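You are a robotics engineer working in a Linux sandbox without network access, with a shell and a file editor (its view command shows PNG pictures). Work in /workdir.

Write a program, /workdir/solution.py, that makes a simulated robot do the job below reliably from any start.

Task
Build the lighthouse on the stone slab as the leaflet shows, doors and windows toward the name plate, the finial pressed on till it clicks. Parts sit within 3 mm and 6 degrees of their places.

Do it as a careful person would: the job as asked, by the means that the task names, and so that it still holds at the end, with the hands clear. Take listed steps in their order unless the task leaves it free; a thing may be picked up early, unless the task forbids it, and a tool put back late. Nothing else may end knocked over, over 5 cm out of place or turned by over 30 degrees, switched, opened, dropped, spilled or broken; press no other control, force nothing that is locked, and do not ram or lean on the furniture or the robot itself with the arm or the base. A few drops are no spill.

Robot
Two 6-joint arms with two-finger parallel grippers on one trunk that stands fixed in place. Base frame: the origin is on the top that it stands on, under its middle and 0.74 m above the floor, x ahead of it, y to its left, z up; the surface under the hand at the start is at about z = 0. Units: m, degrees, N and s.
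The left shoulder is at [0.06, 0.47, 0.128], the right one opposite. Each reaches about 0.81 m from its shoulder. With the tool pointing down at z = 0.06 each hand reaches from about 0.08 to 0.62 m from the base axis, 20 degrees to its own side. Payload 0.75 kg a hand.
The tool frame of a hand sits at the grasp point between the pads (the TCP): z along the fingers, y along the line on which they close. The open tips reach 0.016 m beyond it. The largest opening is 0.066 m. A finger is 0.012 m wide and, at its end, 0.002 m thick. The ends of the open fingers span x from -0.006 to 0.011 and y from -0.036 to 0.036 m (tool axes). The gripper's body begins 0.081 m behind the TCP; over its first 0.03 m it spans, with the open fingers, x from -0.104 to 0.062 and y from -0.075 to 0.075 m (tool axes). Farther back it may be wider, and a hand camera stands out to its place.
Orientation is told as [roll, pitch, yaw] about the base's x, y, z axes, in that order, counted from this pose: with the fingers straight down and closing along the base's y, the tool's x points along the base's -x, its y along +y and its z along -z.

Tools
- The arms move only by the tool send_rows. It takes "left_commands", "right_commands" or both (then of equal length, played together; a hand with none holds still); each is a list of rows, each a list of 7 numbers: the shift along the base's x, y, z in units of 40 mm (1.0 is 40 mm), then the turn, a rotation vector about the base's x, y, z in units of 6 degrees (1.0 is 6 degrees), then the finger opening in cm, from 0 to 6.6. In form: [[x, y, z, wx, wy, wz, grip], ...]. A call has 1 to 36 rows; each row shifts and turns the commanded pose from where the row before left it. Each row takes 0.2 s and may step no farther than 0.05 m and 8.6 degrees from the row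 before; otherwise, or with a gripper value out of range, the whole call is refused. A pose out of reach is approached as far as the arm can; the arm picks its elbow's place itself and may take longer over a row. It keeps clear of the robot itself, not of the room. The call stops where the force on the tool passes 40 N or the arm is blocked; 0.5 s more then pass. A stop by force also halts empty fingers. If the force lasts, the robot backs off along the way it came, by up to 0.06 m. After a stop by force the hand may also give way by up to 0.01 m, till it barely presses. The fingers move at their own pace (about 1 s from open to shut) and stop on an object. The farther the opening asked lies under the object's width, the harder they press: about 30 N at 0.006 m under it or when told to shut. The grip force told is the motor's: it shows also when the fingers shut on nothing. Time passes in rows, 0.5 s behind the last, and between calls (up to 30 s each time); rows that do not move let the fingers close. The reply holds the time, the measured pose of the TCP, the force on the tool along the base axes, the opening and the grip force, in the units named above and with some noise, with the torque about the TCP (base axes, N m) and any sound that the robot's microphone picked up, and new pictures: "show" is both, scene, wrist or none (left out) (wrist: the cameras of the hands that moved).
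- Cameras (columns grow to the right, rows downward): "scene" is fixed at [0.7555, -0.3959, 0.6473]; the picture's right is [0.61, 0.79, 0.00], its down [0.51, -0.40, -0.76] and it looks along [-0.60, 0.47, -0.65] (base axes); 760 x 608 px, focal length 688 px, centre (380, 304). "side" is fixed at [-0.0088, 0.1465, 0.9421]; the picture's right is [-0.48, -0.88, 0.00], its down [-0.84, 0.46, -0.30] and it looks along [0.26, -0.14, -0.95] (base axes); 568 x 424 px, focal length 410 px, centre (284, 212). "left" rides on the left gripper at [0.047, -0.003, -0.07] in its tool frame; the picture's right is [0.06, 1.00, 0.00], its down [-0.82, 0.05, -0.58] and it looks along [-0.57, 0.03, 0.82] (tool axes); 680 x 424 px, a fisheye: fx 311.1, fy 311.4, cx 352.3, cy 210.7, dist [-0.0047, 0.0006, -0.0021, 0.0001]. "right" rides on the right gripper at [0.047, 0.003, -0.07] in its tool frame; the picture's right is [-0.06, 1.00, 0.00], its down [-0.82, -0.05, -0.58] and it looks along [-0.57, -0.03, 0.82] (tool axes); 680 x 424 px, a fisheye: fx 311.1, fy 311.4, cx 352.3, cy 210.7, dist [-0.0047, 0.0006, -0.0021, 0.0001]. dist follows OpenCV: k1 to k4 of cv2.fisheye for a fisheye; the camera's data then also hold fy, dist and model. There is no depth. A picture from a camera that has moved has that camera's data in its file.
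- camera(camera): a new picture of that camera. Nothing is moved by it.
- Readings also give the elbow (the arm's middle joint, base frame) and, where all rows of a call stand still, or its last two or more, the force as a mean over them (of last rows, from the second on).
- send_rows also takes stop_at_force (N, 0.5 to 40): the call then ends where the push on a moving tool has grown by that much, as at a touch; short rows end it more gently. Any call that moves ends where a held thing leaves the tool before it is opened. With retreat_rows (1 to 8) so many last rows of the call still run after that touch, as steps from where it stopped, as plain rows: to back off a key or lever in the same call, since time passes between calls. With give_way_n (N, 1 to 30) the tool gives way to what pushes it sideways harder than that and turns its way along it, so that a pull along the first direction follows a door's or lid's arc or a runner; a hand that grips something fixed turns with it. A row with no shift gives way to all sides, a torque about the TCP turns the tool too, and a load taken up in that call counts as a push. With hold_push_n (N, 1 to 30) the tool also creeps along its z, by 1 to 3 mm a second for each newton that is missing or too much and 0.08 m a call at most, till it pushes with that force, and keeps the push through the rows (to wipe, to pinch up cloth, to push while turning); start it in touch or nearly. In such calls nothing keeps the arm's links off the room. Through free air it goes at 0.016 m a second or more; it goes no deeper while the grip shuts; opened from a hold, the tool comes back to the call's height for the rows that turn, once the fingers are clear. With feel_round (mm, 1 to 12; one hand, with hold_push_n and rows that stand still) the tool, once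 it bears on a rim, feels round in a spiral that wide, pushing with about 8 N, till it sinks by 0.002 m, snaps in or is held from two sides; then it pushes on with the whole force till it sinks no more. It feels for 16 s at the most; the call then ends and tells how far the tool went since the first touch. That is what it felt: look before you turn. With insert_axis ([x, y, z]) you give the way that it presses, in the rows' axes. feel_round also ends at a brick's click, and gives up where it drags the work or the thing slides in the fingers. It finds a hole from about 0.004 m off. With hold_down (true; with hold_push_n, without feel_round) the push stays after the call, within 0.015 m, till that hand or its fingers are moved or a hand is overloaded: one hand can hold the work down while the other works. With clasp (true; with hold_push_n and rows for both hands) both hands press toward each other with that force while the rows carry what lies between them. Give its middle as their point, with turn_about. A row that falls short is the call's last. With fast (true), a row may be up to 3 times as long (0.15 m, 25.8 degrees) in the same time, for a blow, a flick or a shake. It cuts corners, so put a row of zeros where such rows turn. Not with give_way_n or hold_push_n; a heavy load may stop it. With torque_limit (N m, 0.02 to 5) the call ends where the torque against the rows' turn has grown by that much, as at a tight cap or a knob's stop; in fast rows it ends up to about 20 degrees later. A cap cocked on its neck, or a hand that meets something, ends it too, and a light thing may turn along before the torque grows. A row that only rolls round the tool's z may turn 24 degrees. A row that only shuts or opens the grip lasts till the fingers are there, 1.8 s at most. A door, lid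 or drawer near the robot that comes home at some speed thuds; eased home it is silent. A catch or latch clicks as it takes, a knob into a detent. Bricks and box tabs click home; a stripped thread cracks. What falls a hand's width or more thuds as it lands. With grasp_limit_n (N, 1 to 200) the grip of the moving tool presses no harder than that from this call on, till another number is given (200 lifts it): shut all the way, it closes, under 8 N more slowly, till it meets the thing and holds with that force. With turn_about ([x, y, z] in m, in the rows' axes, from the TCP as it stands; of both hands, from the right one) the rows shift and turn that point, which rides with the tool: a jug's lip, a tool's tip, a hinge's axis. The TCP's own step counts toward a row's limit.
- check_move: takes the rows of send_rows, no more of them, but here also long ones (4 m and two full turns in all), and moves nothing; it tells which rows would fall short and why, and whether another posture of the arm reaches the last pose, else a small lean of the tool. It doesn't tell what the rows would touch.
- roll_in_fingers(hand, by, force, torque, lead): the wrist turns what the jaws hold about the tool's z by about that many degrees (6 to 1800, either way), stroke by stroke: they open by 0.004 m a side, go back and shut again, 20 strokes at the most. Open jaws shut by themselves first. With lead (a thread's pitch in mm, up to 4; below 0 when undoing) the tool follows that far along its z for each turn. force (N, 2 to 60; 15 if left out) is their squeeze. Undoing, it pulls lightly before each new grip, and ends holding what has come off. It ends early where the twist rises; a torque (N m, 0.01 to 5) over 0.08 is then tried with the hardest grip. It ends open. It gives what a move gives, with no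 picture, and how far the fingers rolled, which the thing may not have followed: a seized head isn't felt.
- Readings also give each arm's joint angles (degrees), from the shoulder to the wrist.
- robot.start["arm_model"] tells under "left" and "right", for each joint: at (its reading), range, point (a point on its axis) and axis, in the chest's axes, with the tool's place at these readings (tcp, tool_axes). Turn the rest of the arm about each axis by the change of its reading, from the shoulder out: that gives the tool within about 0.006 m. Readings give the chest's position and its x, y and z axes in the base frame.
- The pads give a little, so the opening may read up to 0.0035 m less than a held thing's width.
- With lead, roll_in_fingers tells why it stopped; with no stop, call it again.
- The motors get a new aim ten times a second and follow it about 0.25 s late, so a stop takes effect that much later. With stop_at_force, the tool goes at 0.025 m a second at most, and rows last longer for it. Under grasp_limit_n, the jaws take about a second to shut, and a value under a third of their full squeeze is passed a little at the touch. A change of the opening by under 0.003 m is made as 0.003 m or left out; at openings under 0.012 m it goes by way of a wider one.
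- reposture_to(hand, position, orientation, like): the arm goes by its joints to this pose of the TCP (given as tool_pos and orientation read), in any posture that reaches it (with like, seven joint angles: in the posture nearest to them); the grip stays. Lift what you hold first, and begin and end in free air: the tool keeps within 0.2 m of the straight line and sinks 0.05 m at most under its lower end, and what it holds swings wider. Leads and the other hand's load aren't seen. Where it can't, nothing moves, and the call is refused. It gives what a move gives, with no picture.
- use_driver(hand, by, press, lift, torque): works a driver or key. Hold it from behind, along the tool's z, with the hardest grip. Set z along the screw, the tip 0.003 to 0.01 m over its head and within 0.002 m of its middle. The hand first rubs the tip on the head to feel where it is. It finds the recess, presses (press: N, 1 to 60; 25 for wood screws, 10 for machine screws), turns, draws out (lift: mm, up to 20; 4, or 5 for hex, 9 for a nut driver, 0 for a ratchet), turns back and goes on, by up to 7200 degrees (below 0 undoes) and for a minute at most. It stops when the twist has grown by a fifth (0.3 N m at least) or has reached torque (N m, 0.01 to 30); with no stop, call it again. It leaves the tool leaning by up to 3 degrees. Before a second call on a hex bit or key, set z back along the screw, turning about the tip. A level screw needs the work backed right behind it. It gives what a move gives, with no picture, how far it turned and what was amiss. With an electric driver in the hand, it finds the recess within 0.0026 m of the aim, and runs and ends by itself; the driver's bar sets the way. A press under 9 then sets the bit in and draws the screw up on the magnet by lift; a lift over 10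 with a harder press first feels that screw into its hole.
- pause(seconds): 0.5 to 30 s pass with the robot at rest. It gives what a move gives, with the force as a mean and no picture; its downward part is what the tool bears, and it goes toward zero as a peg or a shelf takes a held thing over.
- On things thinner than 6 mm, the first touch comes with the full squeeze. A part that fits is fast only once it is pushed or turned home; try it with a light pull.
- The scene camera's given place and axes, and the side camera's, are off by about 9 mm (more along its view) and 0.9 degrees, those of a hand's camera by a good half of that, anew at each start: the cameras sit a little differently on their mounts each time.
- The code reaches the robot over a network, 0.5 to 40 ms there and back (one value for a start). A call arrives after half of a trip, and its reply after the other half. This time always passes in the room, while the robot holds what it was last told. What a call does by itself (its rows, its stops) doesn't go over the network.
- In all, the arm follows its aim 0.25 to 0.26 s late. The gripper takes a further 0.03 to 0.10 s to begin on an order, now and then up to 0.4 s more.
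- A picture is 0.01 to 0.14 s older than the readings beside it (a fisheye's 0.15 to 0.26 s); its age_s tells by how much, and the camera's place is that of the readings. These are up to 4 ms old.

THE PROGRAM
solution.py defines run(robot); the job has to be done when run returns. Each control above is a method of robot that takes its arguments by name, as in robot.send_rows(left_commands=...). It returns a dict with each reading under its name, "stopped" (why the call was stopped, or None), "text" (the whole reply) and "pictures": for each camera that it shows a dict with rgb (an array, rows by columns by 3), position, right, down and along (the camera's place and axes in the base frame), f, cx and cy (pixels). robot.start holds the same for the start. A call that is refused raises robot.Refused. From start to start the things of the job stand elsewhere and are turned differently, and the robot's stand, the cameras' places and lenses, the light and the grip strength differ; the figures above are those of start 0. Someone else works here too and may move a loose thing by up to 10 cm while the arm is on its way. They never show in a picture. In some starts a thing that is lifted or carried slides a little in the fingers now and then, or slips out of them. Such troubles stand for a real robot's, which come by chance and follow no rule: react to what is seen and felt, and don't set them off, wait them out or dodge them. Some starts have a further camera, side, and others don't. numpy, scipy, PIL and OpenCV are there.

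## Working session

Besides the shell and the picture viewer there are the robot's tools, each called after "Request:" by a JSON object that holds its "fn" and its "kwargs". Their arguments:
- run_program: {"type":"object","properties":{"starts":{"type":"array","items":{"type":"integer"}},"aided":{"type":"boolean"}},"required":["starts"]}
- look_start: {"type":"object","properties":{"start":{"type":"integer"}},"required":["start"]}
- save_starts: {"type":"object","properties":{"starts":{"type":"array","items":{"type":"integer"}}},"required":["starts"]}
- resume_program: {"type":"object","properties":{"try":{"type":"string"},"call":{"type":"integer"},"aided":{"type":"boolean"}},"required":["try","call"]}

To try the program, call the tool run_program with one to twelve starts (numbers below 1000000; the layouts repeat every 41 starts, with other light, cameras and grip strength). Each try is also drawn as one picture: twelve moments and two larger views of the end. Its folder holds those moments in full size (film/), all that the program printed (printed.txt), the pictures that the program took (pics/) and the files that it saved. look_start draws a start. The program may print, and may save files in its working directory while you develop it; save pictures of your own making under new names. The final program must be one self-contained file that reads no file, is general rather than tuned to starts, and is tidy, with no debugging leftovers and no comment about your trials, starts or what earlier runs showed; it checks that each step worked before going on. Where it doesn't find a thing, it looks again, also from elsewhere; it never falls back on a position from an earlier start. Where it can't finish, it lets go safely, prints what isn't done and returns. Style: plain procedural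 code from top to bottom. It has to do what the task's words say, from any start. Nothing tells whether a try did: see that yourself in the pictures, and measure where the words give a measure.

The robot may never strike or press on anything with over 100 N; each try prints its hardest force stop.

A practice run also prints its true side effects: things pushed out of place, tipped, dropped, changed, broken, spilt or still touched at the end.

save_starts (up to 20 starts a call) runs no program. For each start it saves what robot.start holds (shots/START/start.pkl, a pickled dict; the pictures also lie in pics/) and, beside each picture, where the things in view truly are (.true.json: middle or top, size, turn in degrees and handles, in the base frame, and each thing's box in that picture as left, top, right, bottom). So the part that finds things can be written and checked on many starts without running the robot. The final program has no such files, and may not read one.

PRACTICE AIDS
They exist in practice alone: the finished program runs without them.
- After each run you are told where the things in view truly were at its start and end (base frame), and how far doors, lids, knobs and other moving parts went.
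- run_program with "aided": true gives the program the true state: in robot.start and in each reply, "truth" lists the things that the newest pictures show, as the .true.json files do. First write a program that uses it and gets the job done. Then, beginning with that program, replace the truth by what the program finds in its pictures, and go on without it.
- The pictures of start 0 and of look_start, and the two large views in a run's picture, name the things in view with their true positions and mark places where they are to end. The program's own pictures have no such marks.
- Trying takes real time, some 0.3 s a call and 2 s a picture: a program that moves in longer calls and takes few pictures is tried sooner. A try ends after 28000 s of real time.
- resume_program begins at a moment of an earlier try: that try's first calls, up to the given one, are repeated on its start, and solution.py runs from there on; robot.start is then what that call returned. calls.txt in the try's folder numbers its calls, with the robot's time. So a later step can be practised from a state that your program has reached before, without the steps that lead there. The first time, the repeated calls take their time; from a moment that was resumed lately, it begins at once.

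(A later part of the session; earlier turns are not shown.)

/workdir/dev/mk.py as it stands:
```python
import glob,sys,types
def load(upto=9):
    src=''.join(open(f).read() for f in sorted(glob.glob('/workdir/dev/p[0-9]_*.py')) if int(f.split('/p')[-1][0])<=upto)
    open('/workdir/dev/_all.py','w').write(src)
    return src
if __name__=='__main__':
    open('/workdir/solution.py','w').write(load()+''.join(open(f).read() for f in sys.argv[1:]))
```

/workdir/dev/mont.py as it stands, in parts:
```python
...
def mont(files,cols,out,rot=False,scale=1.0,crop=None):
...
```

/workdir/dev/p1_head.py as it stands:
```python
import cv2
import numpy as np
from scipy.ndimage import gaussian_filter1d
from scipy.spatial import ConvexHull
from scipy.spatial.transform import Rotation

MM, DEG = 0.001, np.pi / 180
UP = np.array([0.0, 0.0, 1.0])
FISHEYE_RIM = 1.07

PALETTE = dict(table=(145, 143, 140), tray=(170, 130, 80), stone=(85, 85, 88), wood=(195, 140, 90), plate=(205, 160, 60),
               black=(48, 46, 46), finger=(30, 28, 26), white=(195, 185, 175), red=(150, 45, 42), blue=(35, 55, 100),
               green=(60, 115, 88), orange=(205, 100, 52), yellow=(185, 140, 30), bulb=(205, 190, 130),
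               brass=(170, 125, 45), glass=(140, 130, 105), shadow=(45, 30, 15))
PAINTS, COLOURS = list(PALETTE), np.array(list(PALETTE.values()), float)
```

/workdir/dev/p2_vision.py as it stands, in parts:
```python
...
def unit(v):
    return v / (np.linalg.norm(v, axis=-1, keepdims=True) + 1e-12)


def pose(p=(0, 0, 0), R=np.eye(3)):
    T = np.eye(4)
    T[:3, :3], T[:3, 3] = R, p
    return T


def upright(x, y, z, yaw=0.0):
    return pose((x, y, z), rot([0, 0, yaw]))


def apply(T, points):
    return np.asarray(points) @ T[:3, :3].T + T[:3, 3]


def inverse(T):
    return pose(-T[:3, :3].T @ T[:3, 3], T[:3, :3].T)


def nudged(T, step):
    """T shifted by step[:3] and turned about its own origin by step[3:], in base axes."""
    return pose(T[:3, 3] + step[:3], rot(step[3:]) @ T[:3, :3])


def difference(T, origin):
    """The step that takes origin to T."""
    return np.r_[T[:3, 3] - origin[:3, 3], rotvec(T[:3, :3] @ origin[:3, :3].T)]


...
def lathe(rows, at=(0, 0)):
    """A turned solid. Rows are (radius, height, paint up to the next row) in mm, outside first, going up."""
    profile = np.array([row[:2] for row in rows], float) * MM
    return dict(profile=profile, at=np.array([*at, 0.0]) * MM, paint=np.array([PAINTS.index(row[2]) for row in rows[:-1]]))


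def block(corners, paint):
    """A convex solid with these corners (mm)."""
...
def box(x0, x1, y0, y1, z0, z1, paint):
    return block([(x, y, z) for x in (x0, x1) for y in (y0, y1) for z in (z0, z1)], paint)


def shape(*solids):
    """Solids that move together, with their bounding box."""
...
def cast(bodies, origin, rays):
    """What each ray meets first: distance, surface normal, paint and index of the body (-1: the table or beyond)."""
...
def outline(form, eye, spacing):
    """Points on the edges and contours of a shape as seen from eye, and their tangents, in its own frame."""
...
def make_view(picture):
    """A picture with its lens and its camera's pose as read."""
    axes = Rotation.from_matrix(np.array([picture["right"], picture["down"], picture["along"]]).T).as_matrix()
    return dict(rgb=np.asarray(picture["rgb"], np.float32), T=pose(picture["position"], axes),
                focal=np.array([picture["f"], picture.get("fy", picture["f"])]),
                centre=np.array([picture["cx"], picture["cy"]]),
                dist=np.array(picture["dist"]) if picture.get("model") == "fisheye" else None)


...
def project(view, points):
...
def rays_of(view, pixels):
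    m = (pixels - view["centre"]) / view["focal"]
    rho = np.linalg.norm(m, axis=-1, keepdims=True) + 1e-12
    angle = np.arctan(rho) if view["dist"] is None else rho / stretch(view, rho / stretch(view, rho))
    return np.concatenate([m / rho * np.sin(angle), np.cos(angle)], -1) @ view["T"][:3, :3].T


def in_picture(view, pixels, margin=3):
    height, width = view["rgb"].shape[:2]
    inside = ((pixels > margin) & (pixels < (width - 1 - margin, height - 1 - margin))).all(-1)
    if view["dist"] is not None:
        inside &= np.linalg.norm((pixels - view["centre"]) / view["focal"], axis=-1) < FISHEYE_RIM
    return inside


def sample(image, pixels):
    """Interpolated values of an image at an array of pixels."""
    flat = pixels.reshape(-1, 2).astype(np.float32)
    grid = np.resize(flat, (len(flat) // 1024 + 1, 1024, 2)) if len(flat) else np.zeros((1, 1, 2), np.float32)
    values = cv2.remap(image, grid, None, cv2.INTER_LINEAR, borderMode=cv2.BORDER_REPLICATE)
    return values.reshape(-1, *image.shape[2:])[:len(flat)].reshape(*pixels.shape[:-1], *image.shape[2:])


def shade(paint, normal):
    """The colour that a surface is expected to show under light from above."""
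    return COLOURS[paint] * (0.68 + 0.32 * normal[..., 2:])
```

```bash
cd /workdir; cat > dev/p3_fit.py <<'E'


# ---------------------------------------------------------------- fitting shapes to pictures

def expected_edges(view, bodies, chosen, spacing=4.0):
    """Visible edge points of the chosen bodies, each with the colour steps expected across it."""
    eye, focal = view["T"][:3, 3], view["focal"][0]
    owner, local, points, tangents = [], [], [], []
    for i in chosen:
        T, form = bodies[i]["T"], bodies[i]["shape"]
        distance = np.linalg.norm(apply(T, (form["low"] + form["high"]) / 2) - eye)
        size = np.linalg.norm(form["high"] - form["low"])
        p, t = outline(form, apply(inverse(T), eye), np.clip(spacing * distance / focal, size / 80, size / 18))
        owner.append(np.full(len(p), i)), local.append(p), points.append(apply(T, p)), tangents.append(t @ T[:3, :3].T)
    owner, local, points, tangents = map(np.concatenate, (owner, local, points, tangents))
    pixel = project(view, points)
    along = project(view, points + 1e-4 * tangents) - pixel
    distance = np.linalg.norm(points - eye, axis=1)
    normal = unit(along[:, ::-1] * [1, -1])
    keep = np.nonzero(in_picture(view, pixel, 6) & (np.linalg.norm(along, axis=1) * distance / focal > 0.25e-4))[0]

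    def across(offsets):
        rays = rays_of(view, pixel[keep, None] + offsets[:, None] * normal[keep, None]).reshape(-1, 3)
        depth, facing, paint, index = cast(bodies, eye, rays)
        shaped = (len(keep), len(offsets))
        return depth.reshape(shaped), shade(paint, facing).reshape(*shaped, 3) @ OPPONENT, index.reshape(shaped)

    depth, colour, index = across(np.array([-0.4, 0.4]))
    keep = keep[(depth.max(1) > distance[keep] * (1 - 1.5 / focal)) & (index == owner[keep, None]).any(1)
                & (np.linalg.norm(colour[:, 1] - colour[:, 0], axis=1) > 7)]
    _, colour, index = across(np.arange(-3.5, 4))
    clear = ~np.isin(index, [i for i, body in enumerate(bodies) if body.get("mask")]).any(1)
    keep, steps = keep[clear], np.diff(colour[clear], axis=1) * TAPER
    return dict(owner=owner[keep], local=local[keep], pixel=pixel[keep], normal=normal[keep],
                steps=gaussian_filter1d(steps, 0.9, axis=1, mode="constant"))


def edge_merit(view, edges, pixel, reach):
    """How well the picture shows each expected edge, for shifts of up to reach pixels across it."""
    offsets = np.arange(-reach - 3.5, reach + 4)
    grid = pixel[..., None, :] + offsets[:, None] * edges["normal"][:, None]
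    tangent = edges["normal"][:, None, ::-1] * [1, -1]
    colour = (sample(view["opponent"], grid + 0.8 * tangent) + sample(view["opponent"], grid - 0.8 * tangent)) / 2
    seen = np.lib.stride_tricks.sliding_window_view(np.diff(colour, axis=-2), 7, axis=-2)
    size = np.linalg.norm(edges["steps"], axis=(1, 2))[:, None]
    strength = np.einsum("...ndck,nkc->...nd", seen, edges["steps"]) / size
    likeness = strength / (np.sqrt(np.einsum("...ck,...ck,k->...", seen, seen, TAPER[:, 0])) + 1e-6)
    return strength, likeness.clip(0, 1) ** 2 * strength.clip(0) / (np.abs(strength) + 2 + 0.15 * size)


def matched_edges(view, bodies, chosen, reach, spacing=4.0):
    """The expected edges with the place where each is found in the picture and how convincingly."""
    edges = expected_edges(view, bodies, chosen, spacing)
    strength, merit = edge_merit(view, edges, edges["pixel"], reach + 1)
    before, here, after = strength[:, :-2], strength[:, 1:-1], strength[:, 2:]
    shifts = np.arange(-reach, reach + 1)
    merit = merit[:, 1:-1] * ((here >= before) & (here > after))
    at = np.arange(len(merit)), (merit * np.exp(-0.7 * (shifts / reach) ** 2)).argmax(1)
    shift = shifts[at[1]] + (0.5 * (after - before)[at] / ((2 * here - before - after)[at].clip(1e-6))).clip(-0.5, 0.5)
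    return dict(edges, found=edges["pixel"] + shift[:, None] * edges["normal"], merit=merit[at])


def edge_errors(view, bodies, edges):
    """Distances (pixels) from the found edges, the edge points, and the distances' slopes by the points."""
    poses = np.array([body["T"] for body in bodies])[edges["owner"]]
    points = np.einsum("nij,nj->ni", poses[:, :3, :3], edges["local"]) + poses[:, :3, 3]
    pixel = project(view, points)
    slope = np.einsum("ink,nk->ni", project(view, points + 1e-5 * np.eye(3)[:, None]) - pixel, edges["normal"]) / 1e-5
    return ((pixel - edges["found"]) * edges["normal"]).sum(1), points, slope


def fit(views, bodies, chosen, free, reaches=(8, 4, 2)):
    """Move the free things (pairs of a view or body and its uncertainty) till the chosen bodies' edges lie on those in
    the pictures. Returns for each chosen body the share of its edges that were found, and how many were looked for."""
    chosen = [i for i, body in enumerate(bodies) if any(body is c for c in chosen)]
    priors = [(thing["T"].copy(), np.diag(np.asarray(sigma, float) ** -2.0)) for thing, sigma in free]
    for reach in reaches:
        matches = [matched_edges(view, bodies, chosen, reach, 4.0 if reach < 5 else 7.0) for view in views]
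        for tolerance in np.maximum(reach * np.array([1.0, 0.6, 0.35, 0.25]), 0.6):
            H, g = np.zeros((6 * len(free),) * 2), np.zeros(6 * len(free))
            for view, edges in zip(views, matches):
                error, points, slope = edge_errors(view, bodies, edges)
                J = np.zeros((len(error), len(g)))
                for k, (thing, _) in enumerate(free):
                    sign = np.array([(body is thing) - (view is thing) for body in bodies])[edges["owner"], None]
                    J[:, 6 * k:6 * k + 6] = sign * np.c_[slope, np.cross(points - thing["T"][:3, 3], slope)]
                weight = edges["merit"] ** 2 / (1 + (error / tolerance) ** 2) ** 2 / max(1, reach / 4) ** 2
                H, g = H + J.T @ (J * weight[:, None]), g + J.T @ (weight * error)
            for k, (start, trust) in enumerate(priors):
                H[6 * k:6 * k + 6, 6 * k:6 * k + 6] += trust
                g[6 * k:6 * k + 6] += trust @ difference(free[k][0]["T"], start)
            for (thing, _), step in zip(free, np.linalg.solve(H, -g).reshape(-1, 6)):
                thing["T"] = nudged(thing["T"], step)
    owner = np.concatenate([edges["owner"] for edges in matches])
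    support = np.concatenate([edges["merit"] * np.exp(-0.5 * edge_errors(view, bodies, edges)[0] ** 2)
                              for view, edges in zip(views, matches)])
    return [(support[owner == i].sum() / max(1, (owner == i).sum()), int((owner == i).sum())) for i in chosen]
E
cat >> dev/p1_head.py <<'E'
OPPONENT = np.array([[0.25, 0.8, 0.4], [0.3, -0.8, 0.4], [0.15, 0.0, -0.8]])
TAPER = np.array([0.35, 0.65, 0.9, 1.0, 0.9, 0.65, 0.35])[:, None]
E
python3 - <<'E'
s=open('/workdir/dev/p2_vision.py').read()
s=s.replace('''    return dict(rgb=np.asarray(picture["rgb"], np.float32), T=pose(picture["position"], axes),
''','''    rgb = np.asarray(picture["rgb"], np.float32)
    return dict(rgb=rgb, opponent=(rgb @ OPPONENT).astype(np.float32), T=pose(picture["position"], axes),
''')
open('/workdir/dev/p2_vision.py','w').write(s)
E
cat > dev/viz.py <<'E'
from _all import *
def render(view,bodies,roi=None,k=1):
    H,W=view['rgb'].shape[:2]; x0,y0,x1,y1=roi or (0,0,W,H)
    g=np.stack(np.meshgrid((np.arange((x1-x0)*k)+.5)/k-.5+x0,(np.arange((y1-y0)*k)+.5)/k-.5+y0),-1)
    r=rays_of(view,g.reshape(-1,2)); out=[]
    for i in range(0,len(r),30000):
        d,n,p,_=cast(bodies,view['T'][:3,3],r[i:i+30000]); out.append(shade(p,n))
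    return np.concatenate(out).reshape(*g.shape[:2],3).clip(0,255).astype(np.uint8)
def roi_of(view,body,m=12,size=None):
    f=body['shape'];c=np.array([(x,y,z) for x in(f['low'][0],f['high'][0]) for y in(f['low'][1],f['high'][1]) for z in(f['low'][2],f['high'][2])])
    u=project(view,apply(body['T'],c));H,W=view['rgb'].shape[:2]
    c=(u.min(0)+u.max(0))/2; s=size or (u.max(0)-u.min(0)).max()/2+m; s=min(s,H/2-1)
    c=np.clip(c,s,(W-s,H-s))
    return int(c[0]-s),int(c[1]-s),int(c[0]+s),int(c[1]+s)
def overlay(view,bodies,chosen=None,roi=None,k=1,flip=True,size=None,found=False,text=None):
    H,W=view['rgb'].shape[:2]; x0,y0,x1,y1=roi or (0,0,W,H)
    if size: k=size/(x1-x0)
    im=cv2.resize(view['rgb'][y0:y1,x0:x1,::-1].clip(0,255).astype(np.uint8),None,fx=k,fy=k,interpolation=cv2.INTER_CUBIC)
    ch=[i for i,b in enumerate(bodies) if (not b.get('mask') if chosen is None else any(b is c for c in chosen))]
    if ch:
        e=matched_edges(view,bodies,ch,2)
        for u,f,m in zip(e['pixel'],e['found'],e['merit']):
            q=((u-(x0,y0)+.5)*k-.5).round().astype(int)
            good=m>0.2 and np.linalg.norm(u-f)<1
            cv2.circle(im,tuple(q.tolist()),1 if k>1.5 else 0,(0,255,0) if good else (255,0,255),-1)
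    im=np.ascontiguousarray(im[::-1,::-1]) if flip and view['dist'] is not None else im
    if text: cv2.putText(im,text,(3,13),0,0.45,(0,255,255),1)
    return im
E
cat > dev/shapes_param.py <<'E'
from _all import *
P0=dict(
 slab=dict(x1=64,y1=37,h=22,px=-23,py=-42,pw=35,pd=9,rx=44,ry=21,rw=23,rd=15,rh=6,rc=1.5,cx=-38,cy=10,cr=23,ch=8,cc=2,bx=48,by=-33,br=5,bc=1.5),
 door=dict(h=36,c=1,r=21.5,sc=2,w=6.5,z0=1,z1=19,t=0.6,R=29),
 wide=dict(h=36,c=1,r=19.5,sc=2,R=27), window=dict(h=36,c=1,r=17.5,sc=2,w=5,z0=12,z1=26,t=0.6,R=25), narrow=dict(h=36,c=1,r=16,sc=2,R=23),
 gallery=dict(h=13,R=28,ri=26.3,rz=21.5,top=23,so=14,si=9.7,sh=20,sc=1.2),
 lamp=dict(R=9,h=19,rb=7.5,z2=23,r2=6.5,r3=3.5,top=27), lantern=dict(R=17.3,top=36,t=1.2),
 dome=dict(R=21,z0=7,z1=13,rt=5,z2=26,rp=2.8,top=34,pc=1,plug=13),
 finial=dict(R=7.5,h=14,r2=5.5,z2=18.5,r3=2.5,top=21), ring=dict(R=14.5,c=2,ri=5.7,ci=1.5,top=10),
 cottage=dict(w=28,d=20,h=32,t=4,dw=5,dz=19,wx=17,ww=5,wz0=12,wz1=22),
 roof=dict(w=30,d=23,z0=6,z1=11,top=31),
 tray=dict(w=105,d=112.5,t=4.5,h=16,c=2))
def build(n,p):
    g=type('G',(),p)
    if n=='slab':
        o=[(a*90,b*g.y1) for a in(-1,1) for b in(-1,1)]+[(a*g.x1,b*60) for a in(-1,1) for b in(-1,1)]
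        return shape(block([(x,y,z) for x,y in o for z in(0,g.h)],'stone'),box(g.px-g.pw,g.px+g.pw,g.py-g.pd,g.py+g.pd,g.h,g.h+.3,'plate'),
            block([(g.rx+a*(g.rw-c),g.ry+b*(g.rd-c),g.h+z) for a in(-1,1) for b in(-1,1) for c,z in((0,0),(0,g.rh-g.rc),(g.rc,g.rh))],'wood'),
            lathe([(g.cr,g.h,'wood'),(g.cr,g.h+g.ch-g.cc,'wood'),(g.cr-g.cc,g.h+g.ch,'wood'),(0,g.h+g.ch,0)],(g.cx,g.cy)),
            lathe([(g.br,g.h,'black'),(g.br,46-g.bc,'black'),(g.br-g.bc,46,'black'),(0,46,0)],(g.bx,g.by)))
    if n in('door','wide','window','narrow'):
        c='white' if n in('door','window') else 'red'
        s=[lathe([(0,0,c),(g.R,0,c),(g.R,g.h-g.c,c),(g.R-g.c,g.h,c),(g.r,g.h,'wood'),(g.r,44-g.sc,'wood'),(g.r-g.sc,44,'wood'),(0,44,0)])]
        if c=='white': s.append(box(-g.w,g.w,-g.R-g.t,-g.R+2,g.z0,g.z1,'blue'))
        return shape(*s)
    if n=='gallery':
        return shape(lathe([(0,0,'black'),(g.R,0,'black'),(g.R,g.h,'black'),(g.so,g.h,'brass'),(g.so,g.sh,'brass'),(g.si+g.sc,g.sh,'brass'),(g.si,g.sh-g.sc,'shadow'),(g.si,g.h,'black'),(0,g.h,0)]),
            lathe([(g.ri,g.rz,'black'),(g.R,g.rz,'black'),(g.R,g.top,'black'),(g.ri,g.top,'black'),(g.ri,g.rz,0)]))
    if n=='lamp': return shape(lathe([(0,0,'yellow'),(g.R,0,'yellow'),(g.R,g.h,'yellow'),(g.rb,g.h,'bulb'),(g.r2,g.z2,'bulb'),(g.r3,g.top,'bulb'),(0,g.top,0)]))
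    if n=='lantern': return shape(*[lathe([(g.R-g.t,z,'brass'),(g.R,z,'brass'),(g.R,z+g.t,'brass'),(g.R-g.t,z+g.t,'brass'),(g.R-g.t,z,0)]) for z in(0,g.top-g.t)])
    if n=='dome': return shape(lathe([(0,0,'green'),(g.plug,0,'green'),(g.plug,g.z0,'green'),(g.R,g.z0,'green'),(g.R,g.z1,'green'),(g.rt,g.z2,'green'),(g.rp,g.z2,'brass'),(g.rp,g.top-g.pc,'brass'),(g.rp-g.pc,g.top,'brass'),(0,g.top,0)]))
    if n=='finial': return shape(lathe([(0,0,'brass'),(g.R,0,'brass'),(g.R,g.h,'brass'),(g.r2,g.z2,'brass'),(g.r3,g.top,'brass'),(0,g.top,0)]))
    if n=='ring': return shape(lathe([(g.ri,0,'orange'),(g.R-g.c,0,'orange'),(g.R,g.c,'orange'),(g.R,g.top-g.c,'orange'),(g.R-g.c,g.top,'orange'),(g.ri+g.ci,g.top,'orange'),(g.ri,g.top-g.ci,'shadow'),(g.ri,0,0)]))
    if n=='cottage':
        return shape(*[box(-g.w,g.w,*sorted((s*g.d,s*(g.d-g.t))),0,g.h,'white') for s in(-1,1)],*[box(*sorted((s*g.w,s*(g.w-g.t))),-g.d+g.t,g.d-g.t,0,g.h,'white') for s in(-1,1)],
            box(-g.dw,g.dw,-g.d-.2,-g.d+1,0.5,g.dz,'blue'),*[box(s*g.wx-g.ww,s*g.wx+g.ww,-g.d-.2,-g.d+1,g.wz0,g.wz1,'blue') for s in(-1,1)])
    if n=='roof': return shape(block([(a*g.w,y,z) for a in(-1,1) for y,z in((-g.d,g.z0),(-g.d,g.z1),(0,g.top),(g.d,g.z1),(g.d,g.z0))],'red'),box(-23,23,-15,15,0,g.z0,'red'))
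    if n=='tray':
        return shape(box(-g.w+1,g.w-1,-g.d+1,g.d-1,0,5,'tray'),*[box(-g.w,g.w,*sorted((s*g.d,s*(g.d-g.t))),0,g.h,'tray') for s in(-1,1)],*[box(*sorted((s*g.w,s*(g.w-g.t))),-g.d+g.t,g.d-g.t,0,g.h,'tray') for s in(-1,1)])
SHORT={'stone slab':'slab','door drum':'door','wide red drum':'wide','window drum':'window','narrow red drum':'narrow','black gallery':'gallery','yellow lamp':'lamp','clear lantern':'lantern','green dome':'dome','white cottage':'cottage','red roof':'roof','orange life ring':'ring','brass finial':'finial','lantern tray':'tray','tower tray':'tray'}
def world(truth,P):
    return [dict(name=SHORT[t['name']],shape=build(SHORT[t['name']],P[SHORT[t['name']]]),T=upright(*t['centre'][:2],0 if 'tray' in t['name'] or 'slab' in t['name'] else .005,t['yaw']*DEG)) for t in truth if t['name'] in SHORT]
E
cat > dev/t_align.py <<'E'
import sys; sys.path.insert(0,'dev')
import mk; mk.load()
from viz import *; from shapes_param import *; from mont import mont
import pickle,time
np.set_printoptions(precision=1,suppress=True)
L=pickle.load(open('runs/006_start22/log.pkl','rb'))
B=world(L[0]['start']['truth'],P0)
V=[dict(make_view(e['r']['pictures'][e['h']]),h=e['h'],r=e['r']) for e in L[1:] if e['r']['pictures']]
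last={}
for i,v in enumerate(V):
    v['read']=v['T'].copy(); best=None; t=time.time()
    ch=[b for b in B if b['name'] not in('lantern','finial') and np.linalg.norm(b['T'][:3,3]-v['T'][:3,3])<0.33]
    tz=v['read'][:3,:3]@np.array([0,-.57,.82])
    starts=[v['read']@last[v['h']]] if v['h'] in last else [nudged(v['read'],np.r_[0,0,0,tz*a*DEG+np.array([b,c,0])*DEG]) for a in(-8,0,8) for b in (-3,3) for c in(-3,3)]
    for T in starts:
        v['T']=T.copy(); q=fit([v],B,ch,[(v,[.01]*3+[.1]*3)],(24,16,10,6,4,2)); s=sum(a*b for a,b in q)/sum(b for a,b in q)
        if best is None or s>best[0]: best=s,v['T']
    v['T']=best[1]; last[v['h']]=inverse(v['read'])@v['T']; d=difference(v['T'],v['read'])
    print(i,v['h'],'%.2f'%best[0],d[:3]*1000,d[3:]/DEG,'%.1fs'%(time.time()-t))
pickle.dump(V,open('dev/V22.pkl','wb'))
mont([overlay(V[i],B) for i in(0,4,8,14,22,25)],2,'v/a.jpg')
E
OMP_NUM_THREADS=1 python3 dev/t_align.py
```

```text
0 left 0.31 [-5.6  4.2 -1. ] [-0.7 -0.6 -1.4] 3.5s
1 left 0.30 [ 3.1  4.9 -4.8] [-0.1  0.  -1.3] 0.2s
2 left 0.35 [ 4.3 10.  -8.4] [-2.  -0.6 -1.9] 0.2s
3 left 0.36 [ 2.3  4.8 -8.6] [-0.4 -1.5 -1.6] 0.1s
4 left 0.30 [-1.3  6.4 -4.1] [-0.4 -0.4 -2.2] 0.2s
5 left 0.24 [-8.6  3.5 -1. ] [-0.2 -1.5 -1.6] 0.2s
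6 left 0.25 [-3.6  4.4 -5. ] [ 0.2 -1.4 -1.6] 0.2s
7 left 0.22 [-7.1  1.6 -1.2] [-0.  -1.1 -1.5] 0.3s
8 left 0.28 [-5.8  2.9 -3.2] [-0.1 -0.9 -1.6] 0.2s
9 left 0.26 [-7.1  4.2 -2.3] [-0.5 -1.3 -1.6] 0.2s
10 left 0.27 [-4.3  3.8 -4.5] [-0.  -1.3 -1.4] 0.2s
11 left 0.25 [-8.4 -2.3 -3. ] [ 1.1 -1.8 -0.8] 0.2s
12 left 0.26 [-5.  -1.9 -4.9] [ 1.2 -1.5 -0.5] 0.2s
13 right 0.29 [ 1.9  5.1 11.9] [ 3.4  4.7 -7.7] 5.1s
14 right 0.28 [-4.3 -1.5  6.5] [ 3.9  5.7 -8.4] 0.4s
15 right 0.10 [  0.2 -11.9  10.6] [ 4.   3.9 -8.4] 0.3s
16 right 0.34 [-6.3 -0.4  4.8] [ 4.7  5.3 -8.3] 0.3s
17 right 0.29 [ 2.6  3.9 11.7] [ 4.   4.4 -7.4] 0.4s
18 right 0.28 [-2.9 -1.   6.3] [ 4.6  5.1 -8.4] 0.4s
19 right 0.06 [ -9.4 -12.4  -8.8] [ 5.6 -2.5 -8.6] 0.3s
20 right 0.33 [-3.7  0.   6.3] [ 5.   4.5 -8.8] 0.4s
21 right 0.05 [ 5.5 -3.8 19.3] [ 1.1  4.9 -8.6] 0.3s
22 right 0.34 [-3.8  0.2  5.4] [ 5.7  3.9 -9. ] 0.3s
23 right 0.09 [-11.8  -5.1  -6.4] [ 2.9 -4.2 -9.4] 0.3s
24 right 0.27 [-2.6 -1.6  5.7] [ 5.3  4.  -8.2] 0.3s
25 right 0.10 [ 0.5 14.3  2.9] [  0.5   1.2 -10.2] 0.2s
26 right 0.27 [-3.4  0.   5.6] [ 5.4  3.7 -8.9] 0.3s
27 right 0.05 [-11.5 -13.6  11.7] [  4.7  -0.4 -13.6] 0.2s
28 right 0.33 [-2.7 -2.4  4.1] [ 6.5  2.5 -8.1] 0.2s/workdir/dev/_all.py:282: RuntimeWarning: invalid value encountered in divide
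  strength = np.einsum("...ndck,nkc->...nd", seen, edges["steps"]) / size
numpy/linalg/_linalg.py:2431: RuntimeWarning: invalid value encountered in det
  r = _umath_linalg.det(a, signature=signature)
Traceback (most recent call last):
  File "/workdir/dev/t_align.py", line 16, in <module>
    v['T']=T.copy(); q=fit([v],B,ch,[(v,[.01]*3+[.1]*3)],(24,16,10,6,4,2)); s=sum(a*b for a,b in q)/sum(b for a,b in q)
                       ~~~^^^^^^^^^^^^^^^^^^^^^^^^^^^^^^^^^^^^^^^^^^^^^^^^
  File "/workdir/dev/_all.py", line 327, in fit
    g[6 * k:6 * k + 6] += trust @ difference(free[k][0]["T"], start)
                                  ~~~~~~~~~~^^^^^^^^^^^^^^^^^^^^^^^^
  File "/workdir/dev/_all.py", line 60, in difference
    return np.r_[T[:3, 3] - origin[:3, 3], rotvec(T[:3, :3] @ origin[:3, :3].T)]
                                           ~~~~~~^^^^^^^^^^^^^^^^^^^^^^^^^^^^^^
  File "/workdir/dev/_all.py", line 28, in rotvec
    return Rotation.from_matrix(R).as_rotvec()
           ~~~~~~~~~~~~~~~~~~~~^^^
  File "scipy/spatial/transform/_rotation.pyx", line 1159, in scipy.spatial.transform._rotation.Rotation.from_matrix
numpy.linalg.LinAlgError: SVD did not converge
```

View /workdir/v/a.jpg

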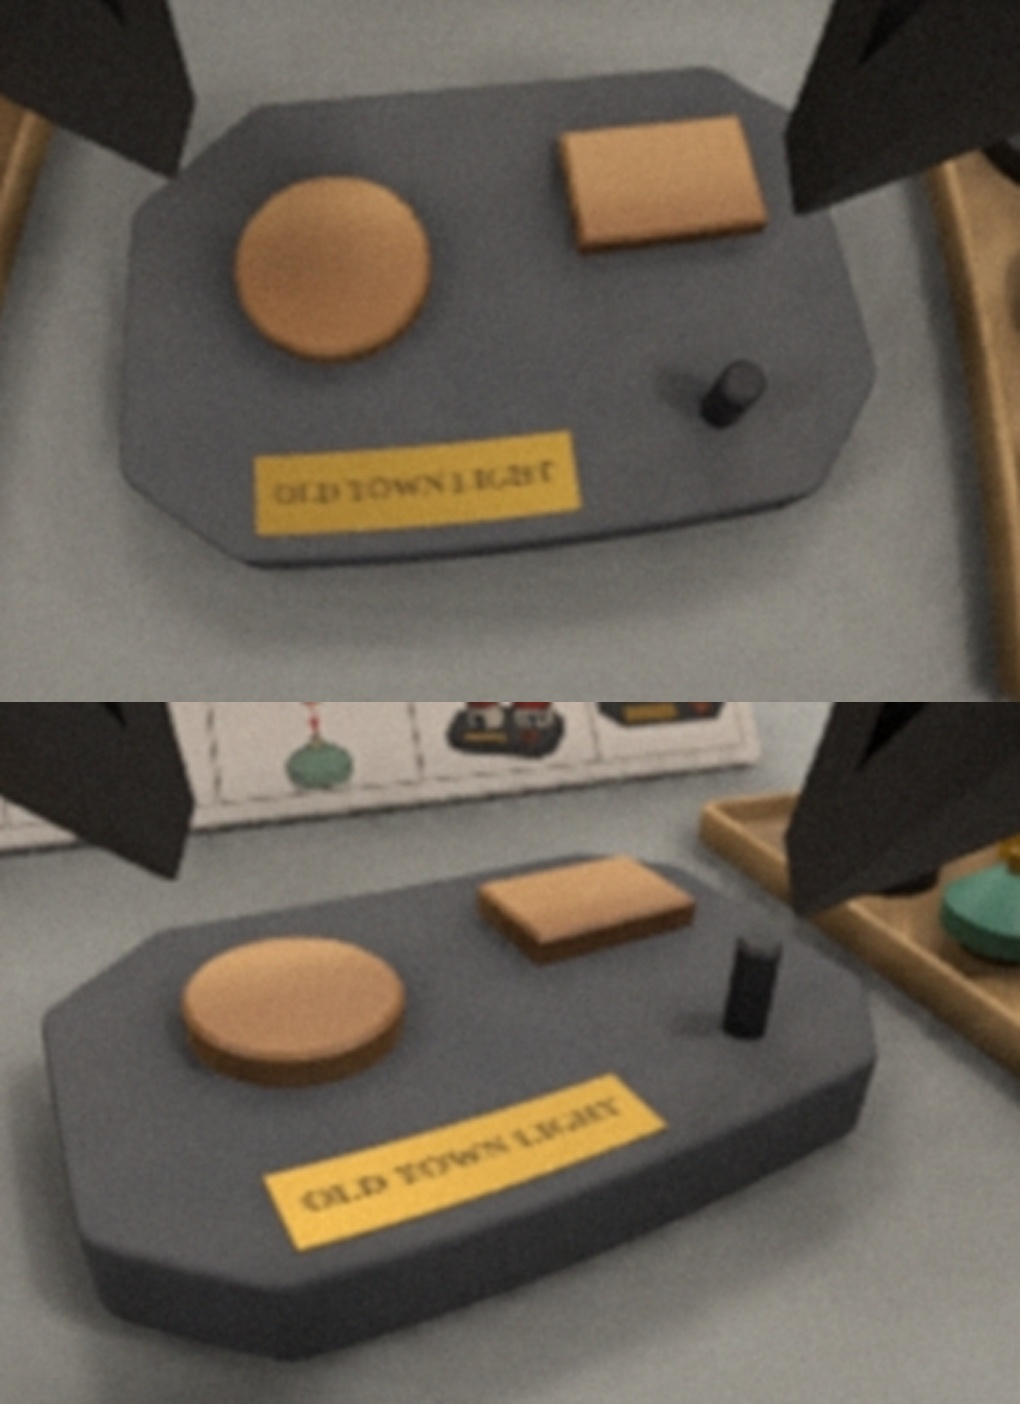

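```bash
cd /workdir; sed -i 's/size = np.linalg.norm(edges\["steps"\], axis=(1, 2))\[:, None\]/size = np.linalg.norm(edges["steps"], axis=(1, 2))[:, None] + 1e-6/' dev/p3_fit.py
python3 - <<'E'
s=open('/workdir/dev/t_align.py').read()
s=s.replace("starts=[v['read']@last[v['h']]] if","starts=[v['read']@x for x in last[v['h']][-3:]] if").replace("last[v['h']]=inverse(v['read'])@v['T'];","last.setdefault(v['h'],[]).extend([inverse(v['read'])@v['T']]*int(best[0]>.18));").replace("print(i,v","0 and print(i,v")
open('/workdir/dev/t_align.py','w').write(s)
E
export OMP_NUM_THREADS=1; python3 dev/t_align.py
cat > dev/t_shape.py <<'E'
import sys; sys.path.insert(0,'dev')
import mk; mk.load()
from viz import *; from shapes_param import *; from mont import mont
import pickle,time,copy
from scipy.spatial import cKDTree
def shapefit(V,B,P,reaches,fixed=(),maxd=0.3,bsig=None):
    keys=[(n,k) for n in P for k in P[n] if (n,k) not in fixed and any(b['name']==n for b in B)]
    Pini=copy.deepcopy(P); Bini=[b['T'].copy() for b in B]
    nv,nb=len(V),len(B); N=6*nv+6*nb+len(keys)
    for reach in reaches:
        H=np.zeros((N,N));g=np.zeros(N); sup=[]
        pert={}
        for n,k in keys: pert[n,k]=build(n,dict(P[n],**{k:P[n][k]+0.05}))
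        for vi,v in enumerate(V):
            BB=B+v.get('extra',[])
            ch=[i for i,b in enumerate(B) if np.linalg.norm(b['T'][:3,3]-v['T'][:3,3])<maxd and (v.get('only') is None or i in v['only'])]
            e=matched_edges(v,BB,ch,reach); err,pts,sl=edge_errors(v,BB,e)
            J=np.zeros((len(err),N)); J[:,6*vi:6*vi+6]=-np.c_[sl,np.cross(pts-v['T'][:3,3],sl)]
            for i in ch:
                m=e['owner']==i
                if not m.any(): continue
                b=B[i]; J[m,6*nv+6*i:6*nv+6*i+6]=np.c_[sl[m],np.cross(pts[m]-b['T'][:3,3],sl[m])]
                eye=apply(inverse(b['T']),v['T'][:3,3]); sp=0.00113
                p0,t0=outline(b['shape'],eye,sp); d,ix=cKDTree(p0).query(e['local'][m],k=4)
                tt=np.abs(np.einsum('nkj,nj->nk',t0[ix],sl[m]@b['T'][:3,:3]))/np.linalg.norm(sl[m],axis=1)[:,None]
                off=p0[ix]-e['local'][m][:,None]; perp=np.linalg.norm(np.cross(off,t0[ix]),axis=2)
                ix=ix[np.arange(len(ix)),(perp+tt*.002).argmin(1)]
                for kk,(n,k) in enumerate(keys):
                    if n!=b['name']: continue
                    p1,t1=outline(pert[n,k],eye,sp)
                    if len(p1)==len(p0): dp=p1[ix]-p0[ix]; tt1=t0[ix]+t1[ix]
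                    else:
                        j=cKDTree(np.c_[p1,np.abs(t1)*.003]).query(np.c_[p0[ix],np.abs(t0[ix])*.003])[1]; dp=p1[j]-p0[ix]; tt1=t0[ix]+t1[j]*np.sign((t1[j]*t0[ix]).sum(1))[:,None]
                    tt1=unit(tt1); dp=dp-tt1*(dp*tt1).sum(1)[:,None]
                    dp[np.linalg.norm(dp,axis=1)>1.5e-4]=0
                    J[m,6*nv+6*nb+kk]=((dp@b['T'][:3,:3].T)*sl[m]).sum(1)/0.05
            w=e['merit']**2/(1+(err/max(.7,reach*.5))**2)**2
            H+=J.T@(J*w[:,None]); g+=J.T@(w*err); sup.append((e['merit']*np.exp(-.5*err**2)).mean())
        d=np.zeros(N); s=np.zeros(N)
        s[:6*nv]=np.tile([.02]*3+[.1]*3,nv)
        for i,b in enumerate(B): s[6*nv+6*i:6*nv+6*i+6]=b.get('sigma',[.0003,.0003,1e-6,1e-5,1e-5,.005]); d[6*nv+6*i:6*nv+6*i+6]=difference(b['T'],Bini[i])
        s[6*nv+6*nb:]=2; d[6*nv+6*nb:]=[P[n][k]-Pini[n][k] for n,k in keys]
        H+=np.diag(s**-2.); g+=d*s**-2.
        x=np.linalg.solve(H,-g)
        for i,v in enumerate(V+B): v['T']=nudged(v['T'],x[6*i:6*i+6])
        for (n,k),dx in zip(keys,x[6*nv+6*nb:]): P[n][k]+=float(np.clip(dx,-1.5,1.5))
        for b in B: b['shape']=build(b['name'],P[b['name']])
        print(reach,'support %.3f'%np.mean(sup),'min %.2f'%min(sup),flush=True)
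    sd=np.sqrt(np.diag(np.linalg.inv(H)))[6*nv+6*nb:]
    for n in P:
        if any(a==n for a,_ in keys): print(n,', '.join(f'{k}={P[n][k]:.2f}'+('?' if sd[i]>.3 else '') for i,(a,k) in enumerate(keys) if a==n))
if __name__=='__main__':
    L=pickle.load(open('runs/006_start22/log.pkl','rb')); V=pickle.load(open('dev/V22.pkl','rb'))
    P=copy.deepcopy(P0); B=world(L[0]['start']['truth'],P)
    fixed=[('door','R'),('wide','R'),('window','R'),('narrow','R'),('cottage','w'),('cottage','d'),('cottage','h'),('dome','plug'),('lantern','t'),('tray','c')]
    shapefit(V,B,P,(8,8,6,6,4,4,3,3,2,2,2),fixed)
    pickle.dump((V,B,P),open('dev/fit22.pkl','wb'))
    g=lambda n:[b for b in B if b['name']==n][0]
    mont([overlay(V[i],B,[g(n)],roi_of(V[i],g(n)),size=400) for n,i in(('slab',4),('slab',3),('door',6),('window',10),('cottage',14),('roof',16),('dome',18),('finial',20),('ring',22),('gallery',24),('lamp',26),('lantern',28))],4,'v/a.jpg')
E
python3 dev/t_shape.py
```

```text
8 support 0.277 min 0.22
8 support 0.360 min 0.29
6 support 0.400 min 0.30
6 support 0.406 min 0.30
4 support 0.408 min 0.30
4 support 0.407 min 0.30
3 support 0.408 min 0.31
3 support 0.408 min 0.30
2 support 0.409 min 0.30
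2 support 0.408 min 0.30
2 support 0.407 min 0.30
slab x1=66.87, y1=38.86, h=23.47, px=-22.07, py=-44.90, pw=35.22, pd=9.10, rx=45.21, ry=22.34, rw=23.66, rd=15.47, rh=7.86, rc=0.33, cx=-37.22, cy=8.25, cr=22.96, ch=7.67, cc=0.34, bx=47.97, by=-36.08, br=4.80, bc=1.27
door h=36.34, c=2.11, r=20.85, sc=0.64, w=6.30, z0=0.91?, z1=20.18?, t=-0.59
wide h=35.69, c=2.49, r=19.00, sc=0.69
window h=36.24, c=2.10, r=16.85, sc=0.58, w=5.03, z0=11.97?, z1=26.07?, t=-0.38?
narrow h=35.69, c=2.49, r=14.92, sc=0.88
gallery h=12.71, R=27.93, ri=26.04, rz=21.00, top=22.70, so=14.15, si=9.18, sh=20.74, sc=0.89
lamp R=8.76, h=19.53, rb=7.29, z2=24.25, r2=6.97, r3=4.08, top=26.91
lantern R=18.20, top=35.50
dome R=20.92, z0=7.02, z1=14.91, rt=6.24?, z2=26.65?, rp=2.82, top=33.07, pc=0.24
finial R=6.95, h=15.10, r2=4.53, z2=18.93, r3=2.48, top=20.43?
ring R=14.54, c=1.84, ri=5.16, ci=0.94, top=9.73
cottage t=3.93, dw=4.98, dz=21.94?, wx=17.03, ww=5.05, wz0=11.94?, wz1=22.14
roof w=29.85, d=23.07, z0=7.61, z1=14.81, top=30.83
tray w=105.02, d=112.43, t=4.10, h=15.12
```

View /workdir/v/a.jpg

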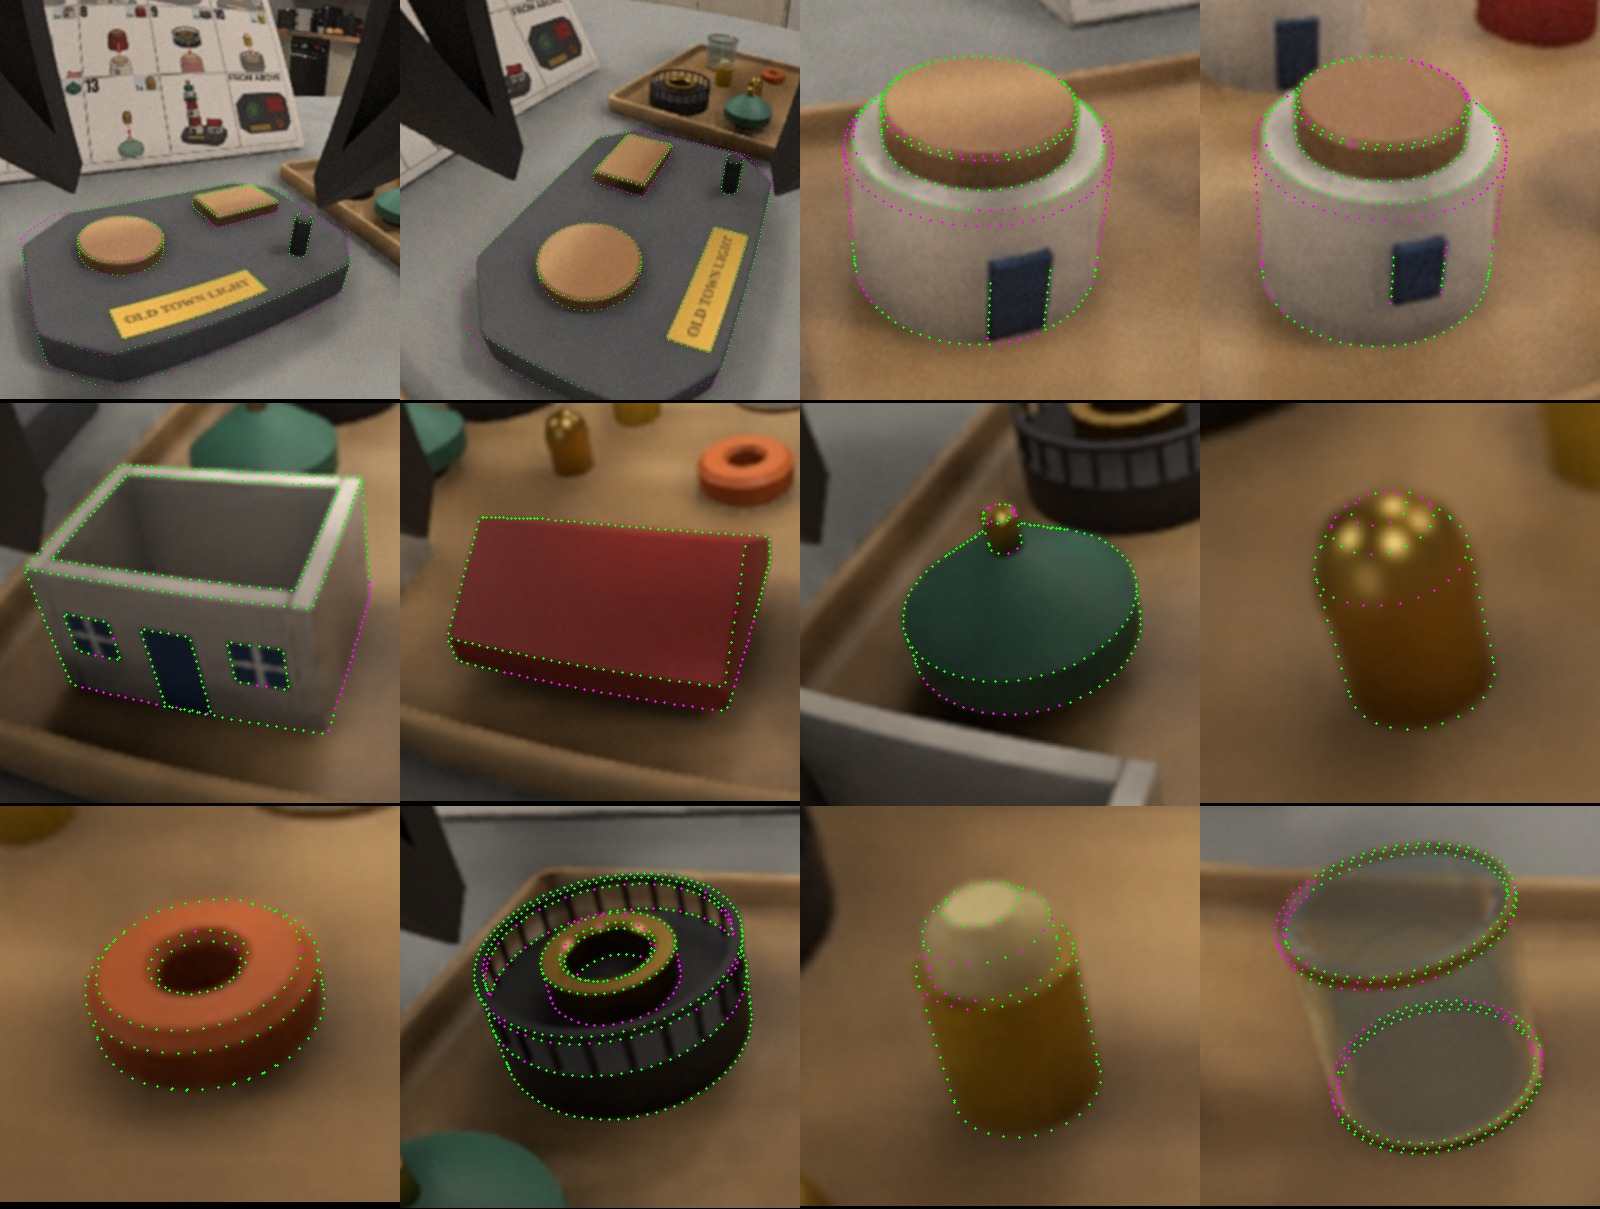

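```bash
cd /workdir; python3 - <<'E'
s=open('/workdir/dev/shapes_param.py').read()
s=s.replace("slab=dict(x1=64,y1=37,h=22,px=-23,py=-42,pw=35,pd=9,rx=44,ry=21,rw=23,rd=15,rh=6,rc=1.5,cx=-38,cy=10,cr=23,ch=8,cc=2,bx=48,by=-33,br=5,bc=1.5)",
"slab=dict(x1=65,y1=36,X=87,Y=58,x2=66,y2=37,X2=89,Y2=59,h=23.5,px=-22,py=-45,pw=35,pd=9,rx=45,ry=22,rw=23.5,rd=15.5,rh=8,rc=.5,cx=-37.2,cy=8,cr=23,ch=8,cc=.5,bx=48,by=-36,br=5,bc=1.5)")
s=s.replace("""        o=[(a*90,b*g.y1) for a in(-1,1) for b in(-1,1)]+[(a*g.x1,b*60) for a in(-1,1) for b in(-1,1)]
""","""        o=[(a*x,b*y,z) for a in(-1,1) for b in(-1,1) for x,y,z in((g.X,g.y1,g.h),(g.x1,g.Y,g.h),(g.X+g.f,g.y1+g.f*.4142136,0),(g.x1+g.f*.4142136,g.Y+g.f,0))]
""").replace("block([(x,y,z) for x,y in o for z in(0,g.h)],'stone')","block(o,'stone')").replace("x2=66,y2=37,X2=89,Y2=59","f=1")
s=s.replace("(g.R,g.h-g.c,c),(g.R-g.c,g.h,c)","(g.R-g.c,g.h,c)").replace("c=1,r","c=2,r").replace("sc=2","sc=.6")
s=s.replace("box(-g.w,g.w,-g.R-g.t,-g.R+2,g.z0,g.z1,'blue')","block([(a*g.w,-g.R+z*2/36+y,z) for a in(-1,1) for y in(-g.t,2) for z in(g.z0,g.z1)],'blue')").replace("t=0.6,R","t=0.3,R")
s=s.replace("roof=dict(w=30,d=23,z0=6,z1=11","roof=dict(w=30,d=23,z0=8,z1=15").replace("z0=7,z1=13","z0=8,z1=15").replace("dz=19","dz=22")
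open('/workdir/dev/shapes_param.py','w').write(s)
s=open('/workdir/dev/t_shape.py').read()
s=s.replace("V=pickle.load(open('dev/V22.pkl','rb'))","V=pickle.load(open('dev/fit22.pkl','rb'))[0]").replace("(8,8,6,6,4,4,3,3,2,2,2)","(6,6,4,4,3,3,2,2,2)").replace("('door','R'),('wide','R'),('window','R'),('narrow','R'),","")
s=s.replace("(('slab',4),('slab',3),('door',6),('window',10),('cottage',14),('roof',16),('dome',18),('finial',20),('ring',22),('gallery',24),('lamp',26),('lantern',28))],4","(('slab',4),('slab',3),('slab',0),('slab',29),('door',6),('window',10))],3").replace("size=400","size=560")
open('/workdir/dev/t_shape.py','w').write(s)
E
export OMP_NUM_THREADS=1; python3 dev/t_shape.py | tail -15
```

```text
2 support 0.433 min 0.30
slab x1=66.34, y1=37.81?, X=89.99, Y=59.65, f=-1.36, h=23.92, px=-21.97, py=-44.42, pw=35.14, pd=9.08, rx=45.11, ry=22.80, rw=23.64, rd=15.43, rh=7.47, rc=0.37, cx=-37.14, cy=8.66, cr=22.92, ch=7.30, cc=0.36, bx=47.95, by=-35.44, br=4.80, bc=1.18
door h=36.56, c=1.73, r=20.86, sc=0.58, w=6.37, z0=2.10?, z1=24.26, t=0.55, R=28.79
wide h=36.46, c=1.69, r=18.99, sc=0.60, R=26.57
window h=36.60, c=1.74, r=16.86, sc=0.58, w=4.83, z0=13.07?, z1=27.31?, t=1.05, R=24.80
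narrow h=36.19, c=1.67, r=14.90, sc=0.76, R=22.58
gallery h=12.71, R=27.91, ri=26.01, rz=21.00, top=22.70, so=14.14, si=9.18, sh=20.73, sc=0.91
lamp R=8.76, h=19.51, rb=7.28, z2=24.13, r2=7.04, r3=4.08, top=26.90
lantern R=18.19, top=35.47
dome R=20.90, z0=7.05, z1=14.92, rt=6.27?, z2=26.65?, rp=2.83, top=33.11, pc=0.30
finial R=6.95, h=14.90, r2=4.54, z2=19.01, r3=2.64, top=20.31?
ring R=14.53, c=1.86, ri=5.16, ci=0.97, top=9.77
cottage t=3.93, dw=4.98, dz=22.05, wx=17.03, ww=5.05, wz0=11.95?, wz1=22.15
roof w=29.83, d=23.06, z0=7.70, z1=14.85, top=30.83
tray w=104.89, d=112.25, t=4.09, h=15.20
```

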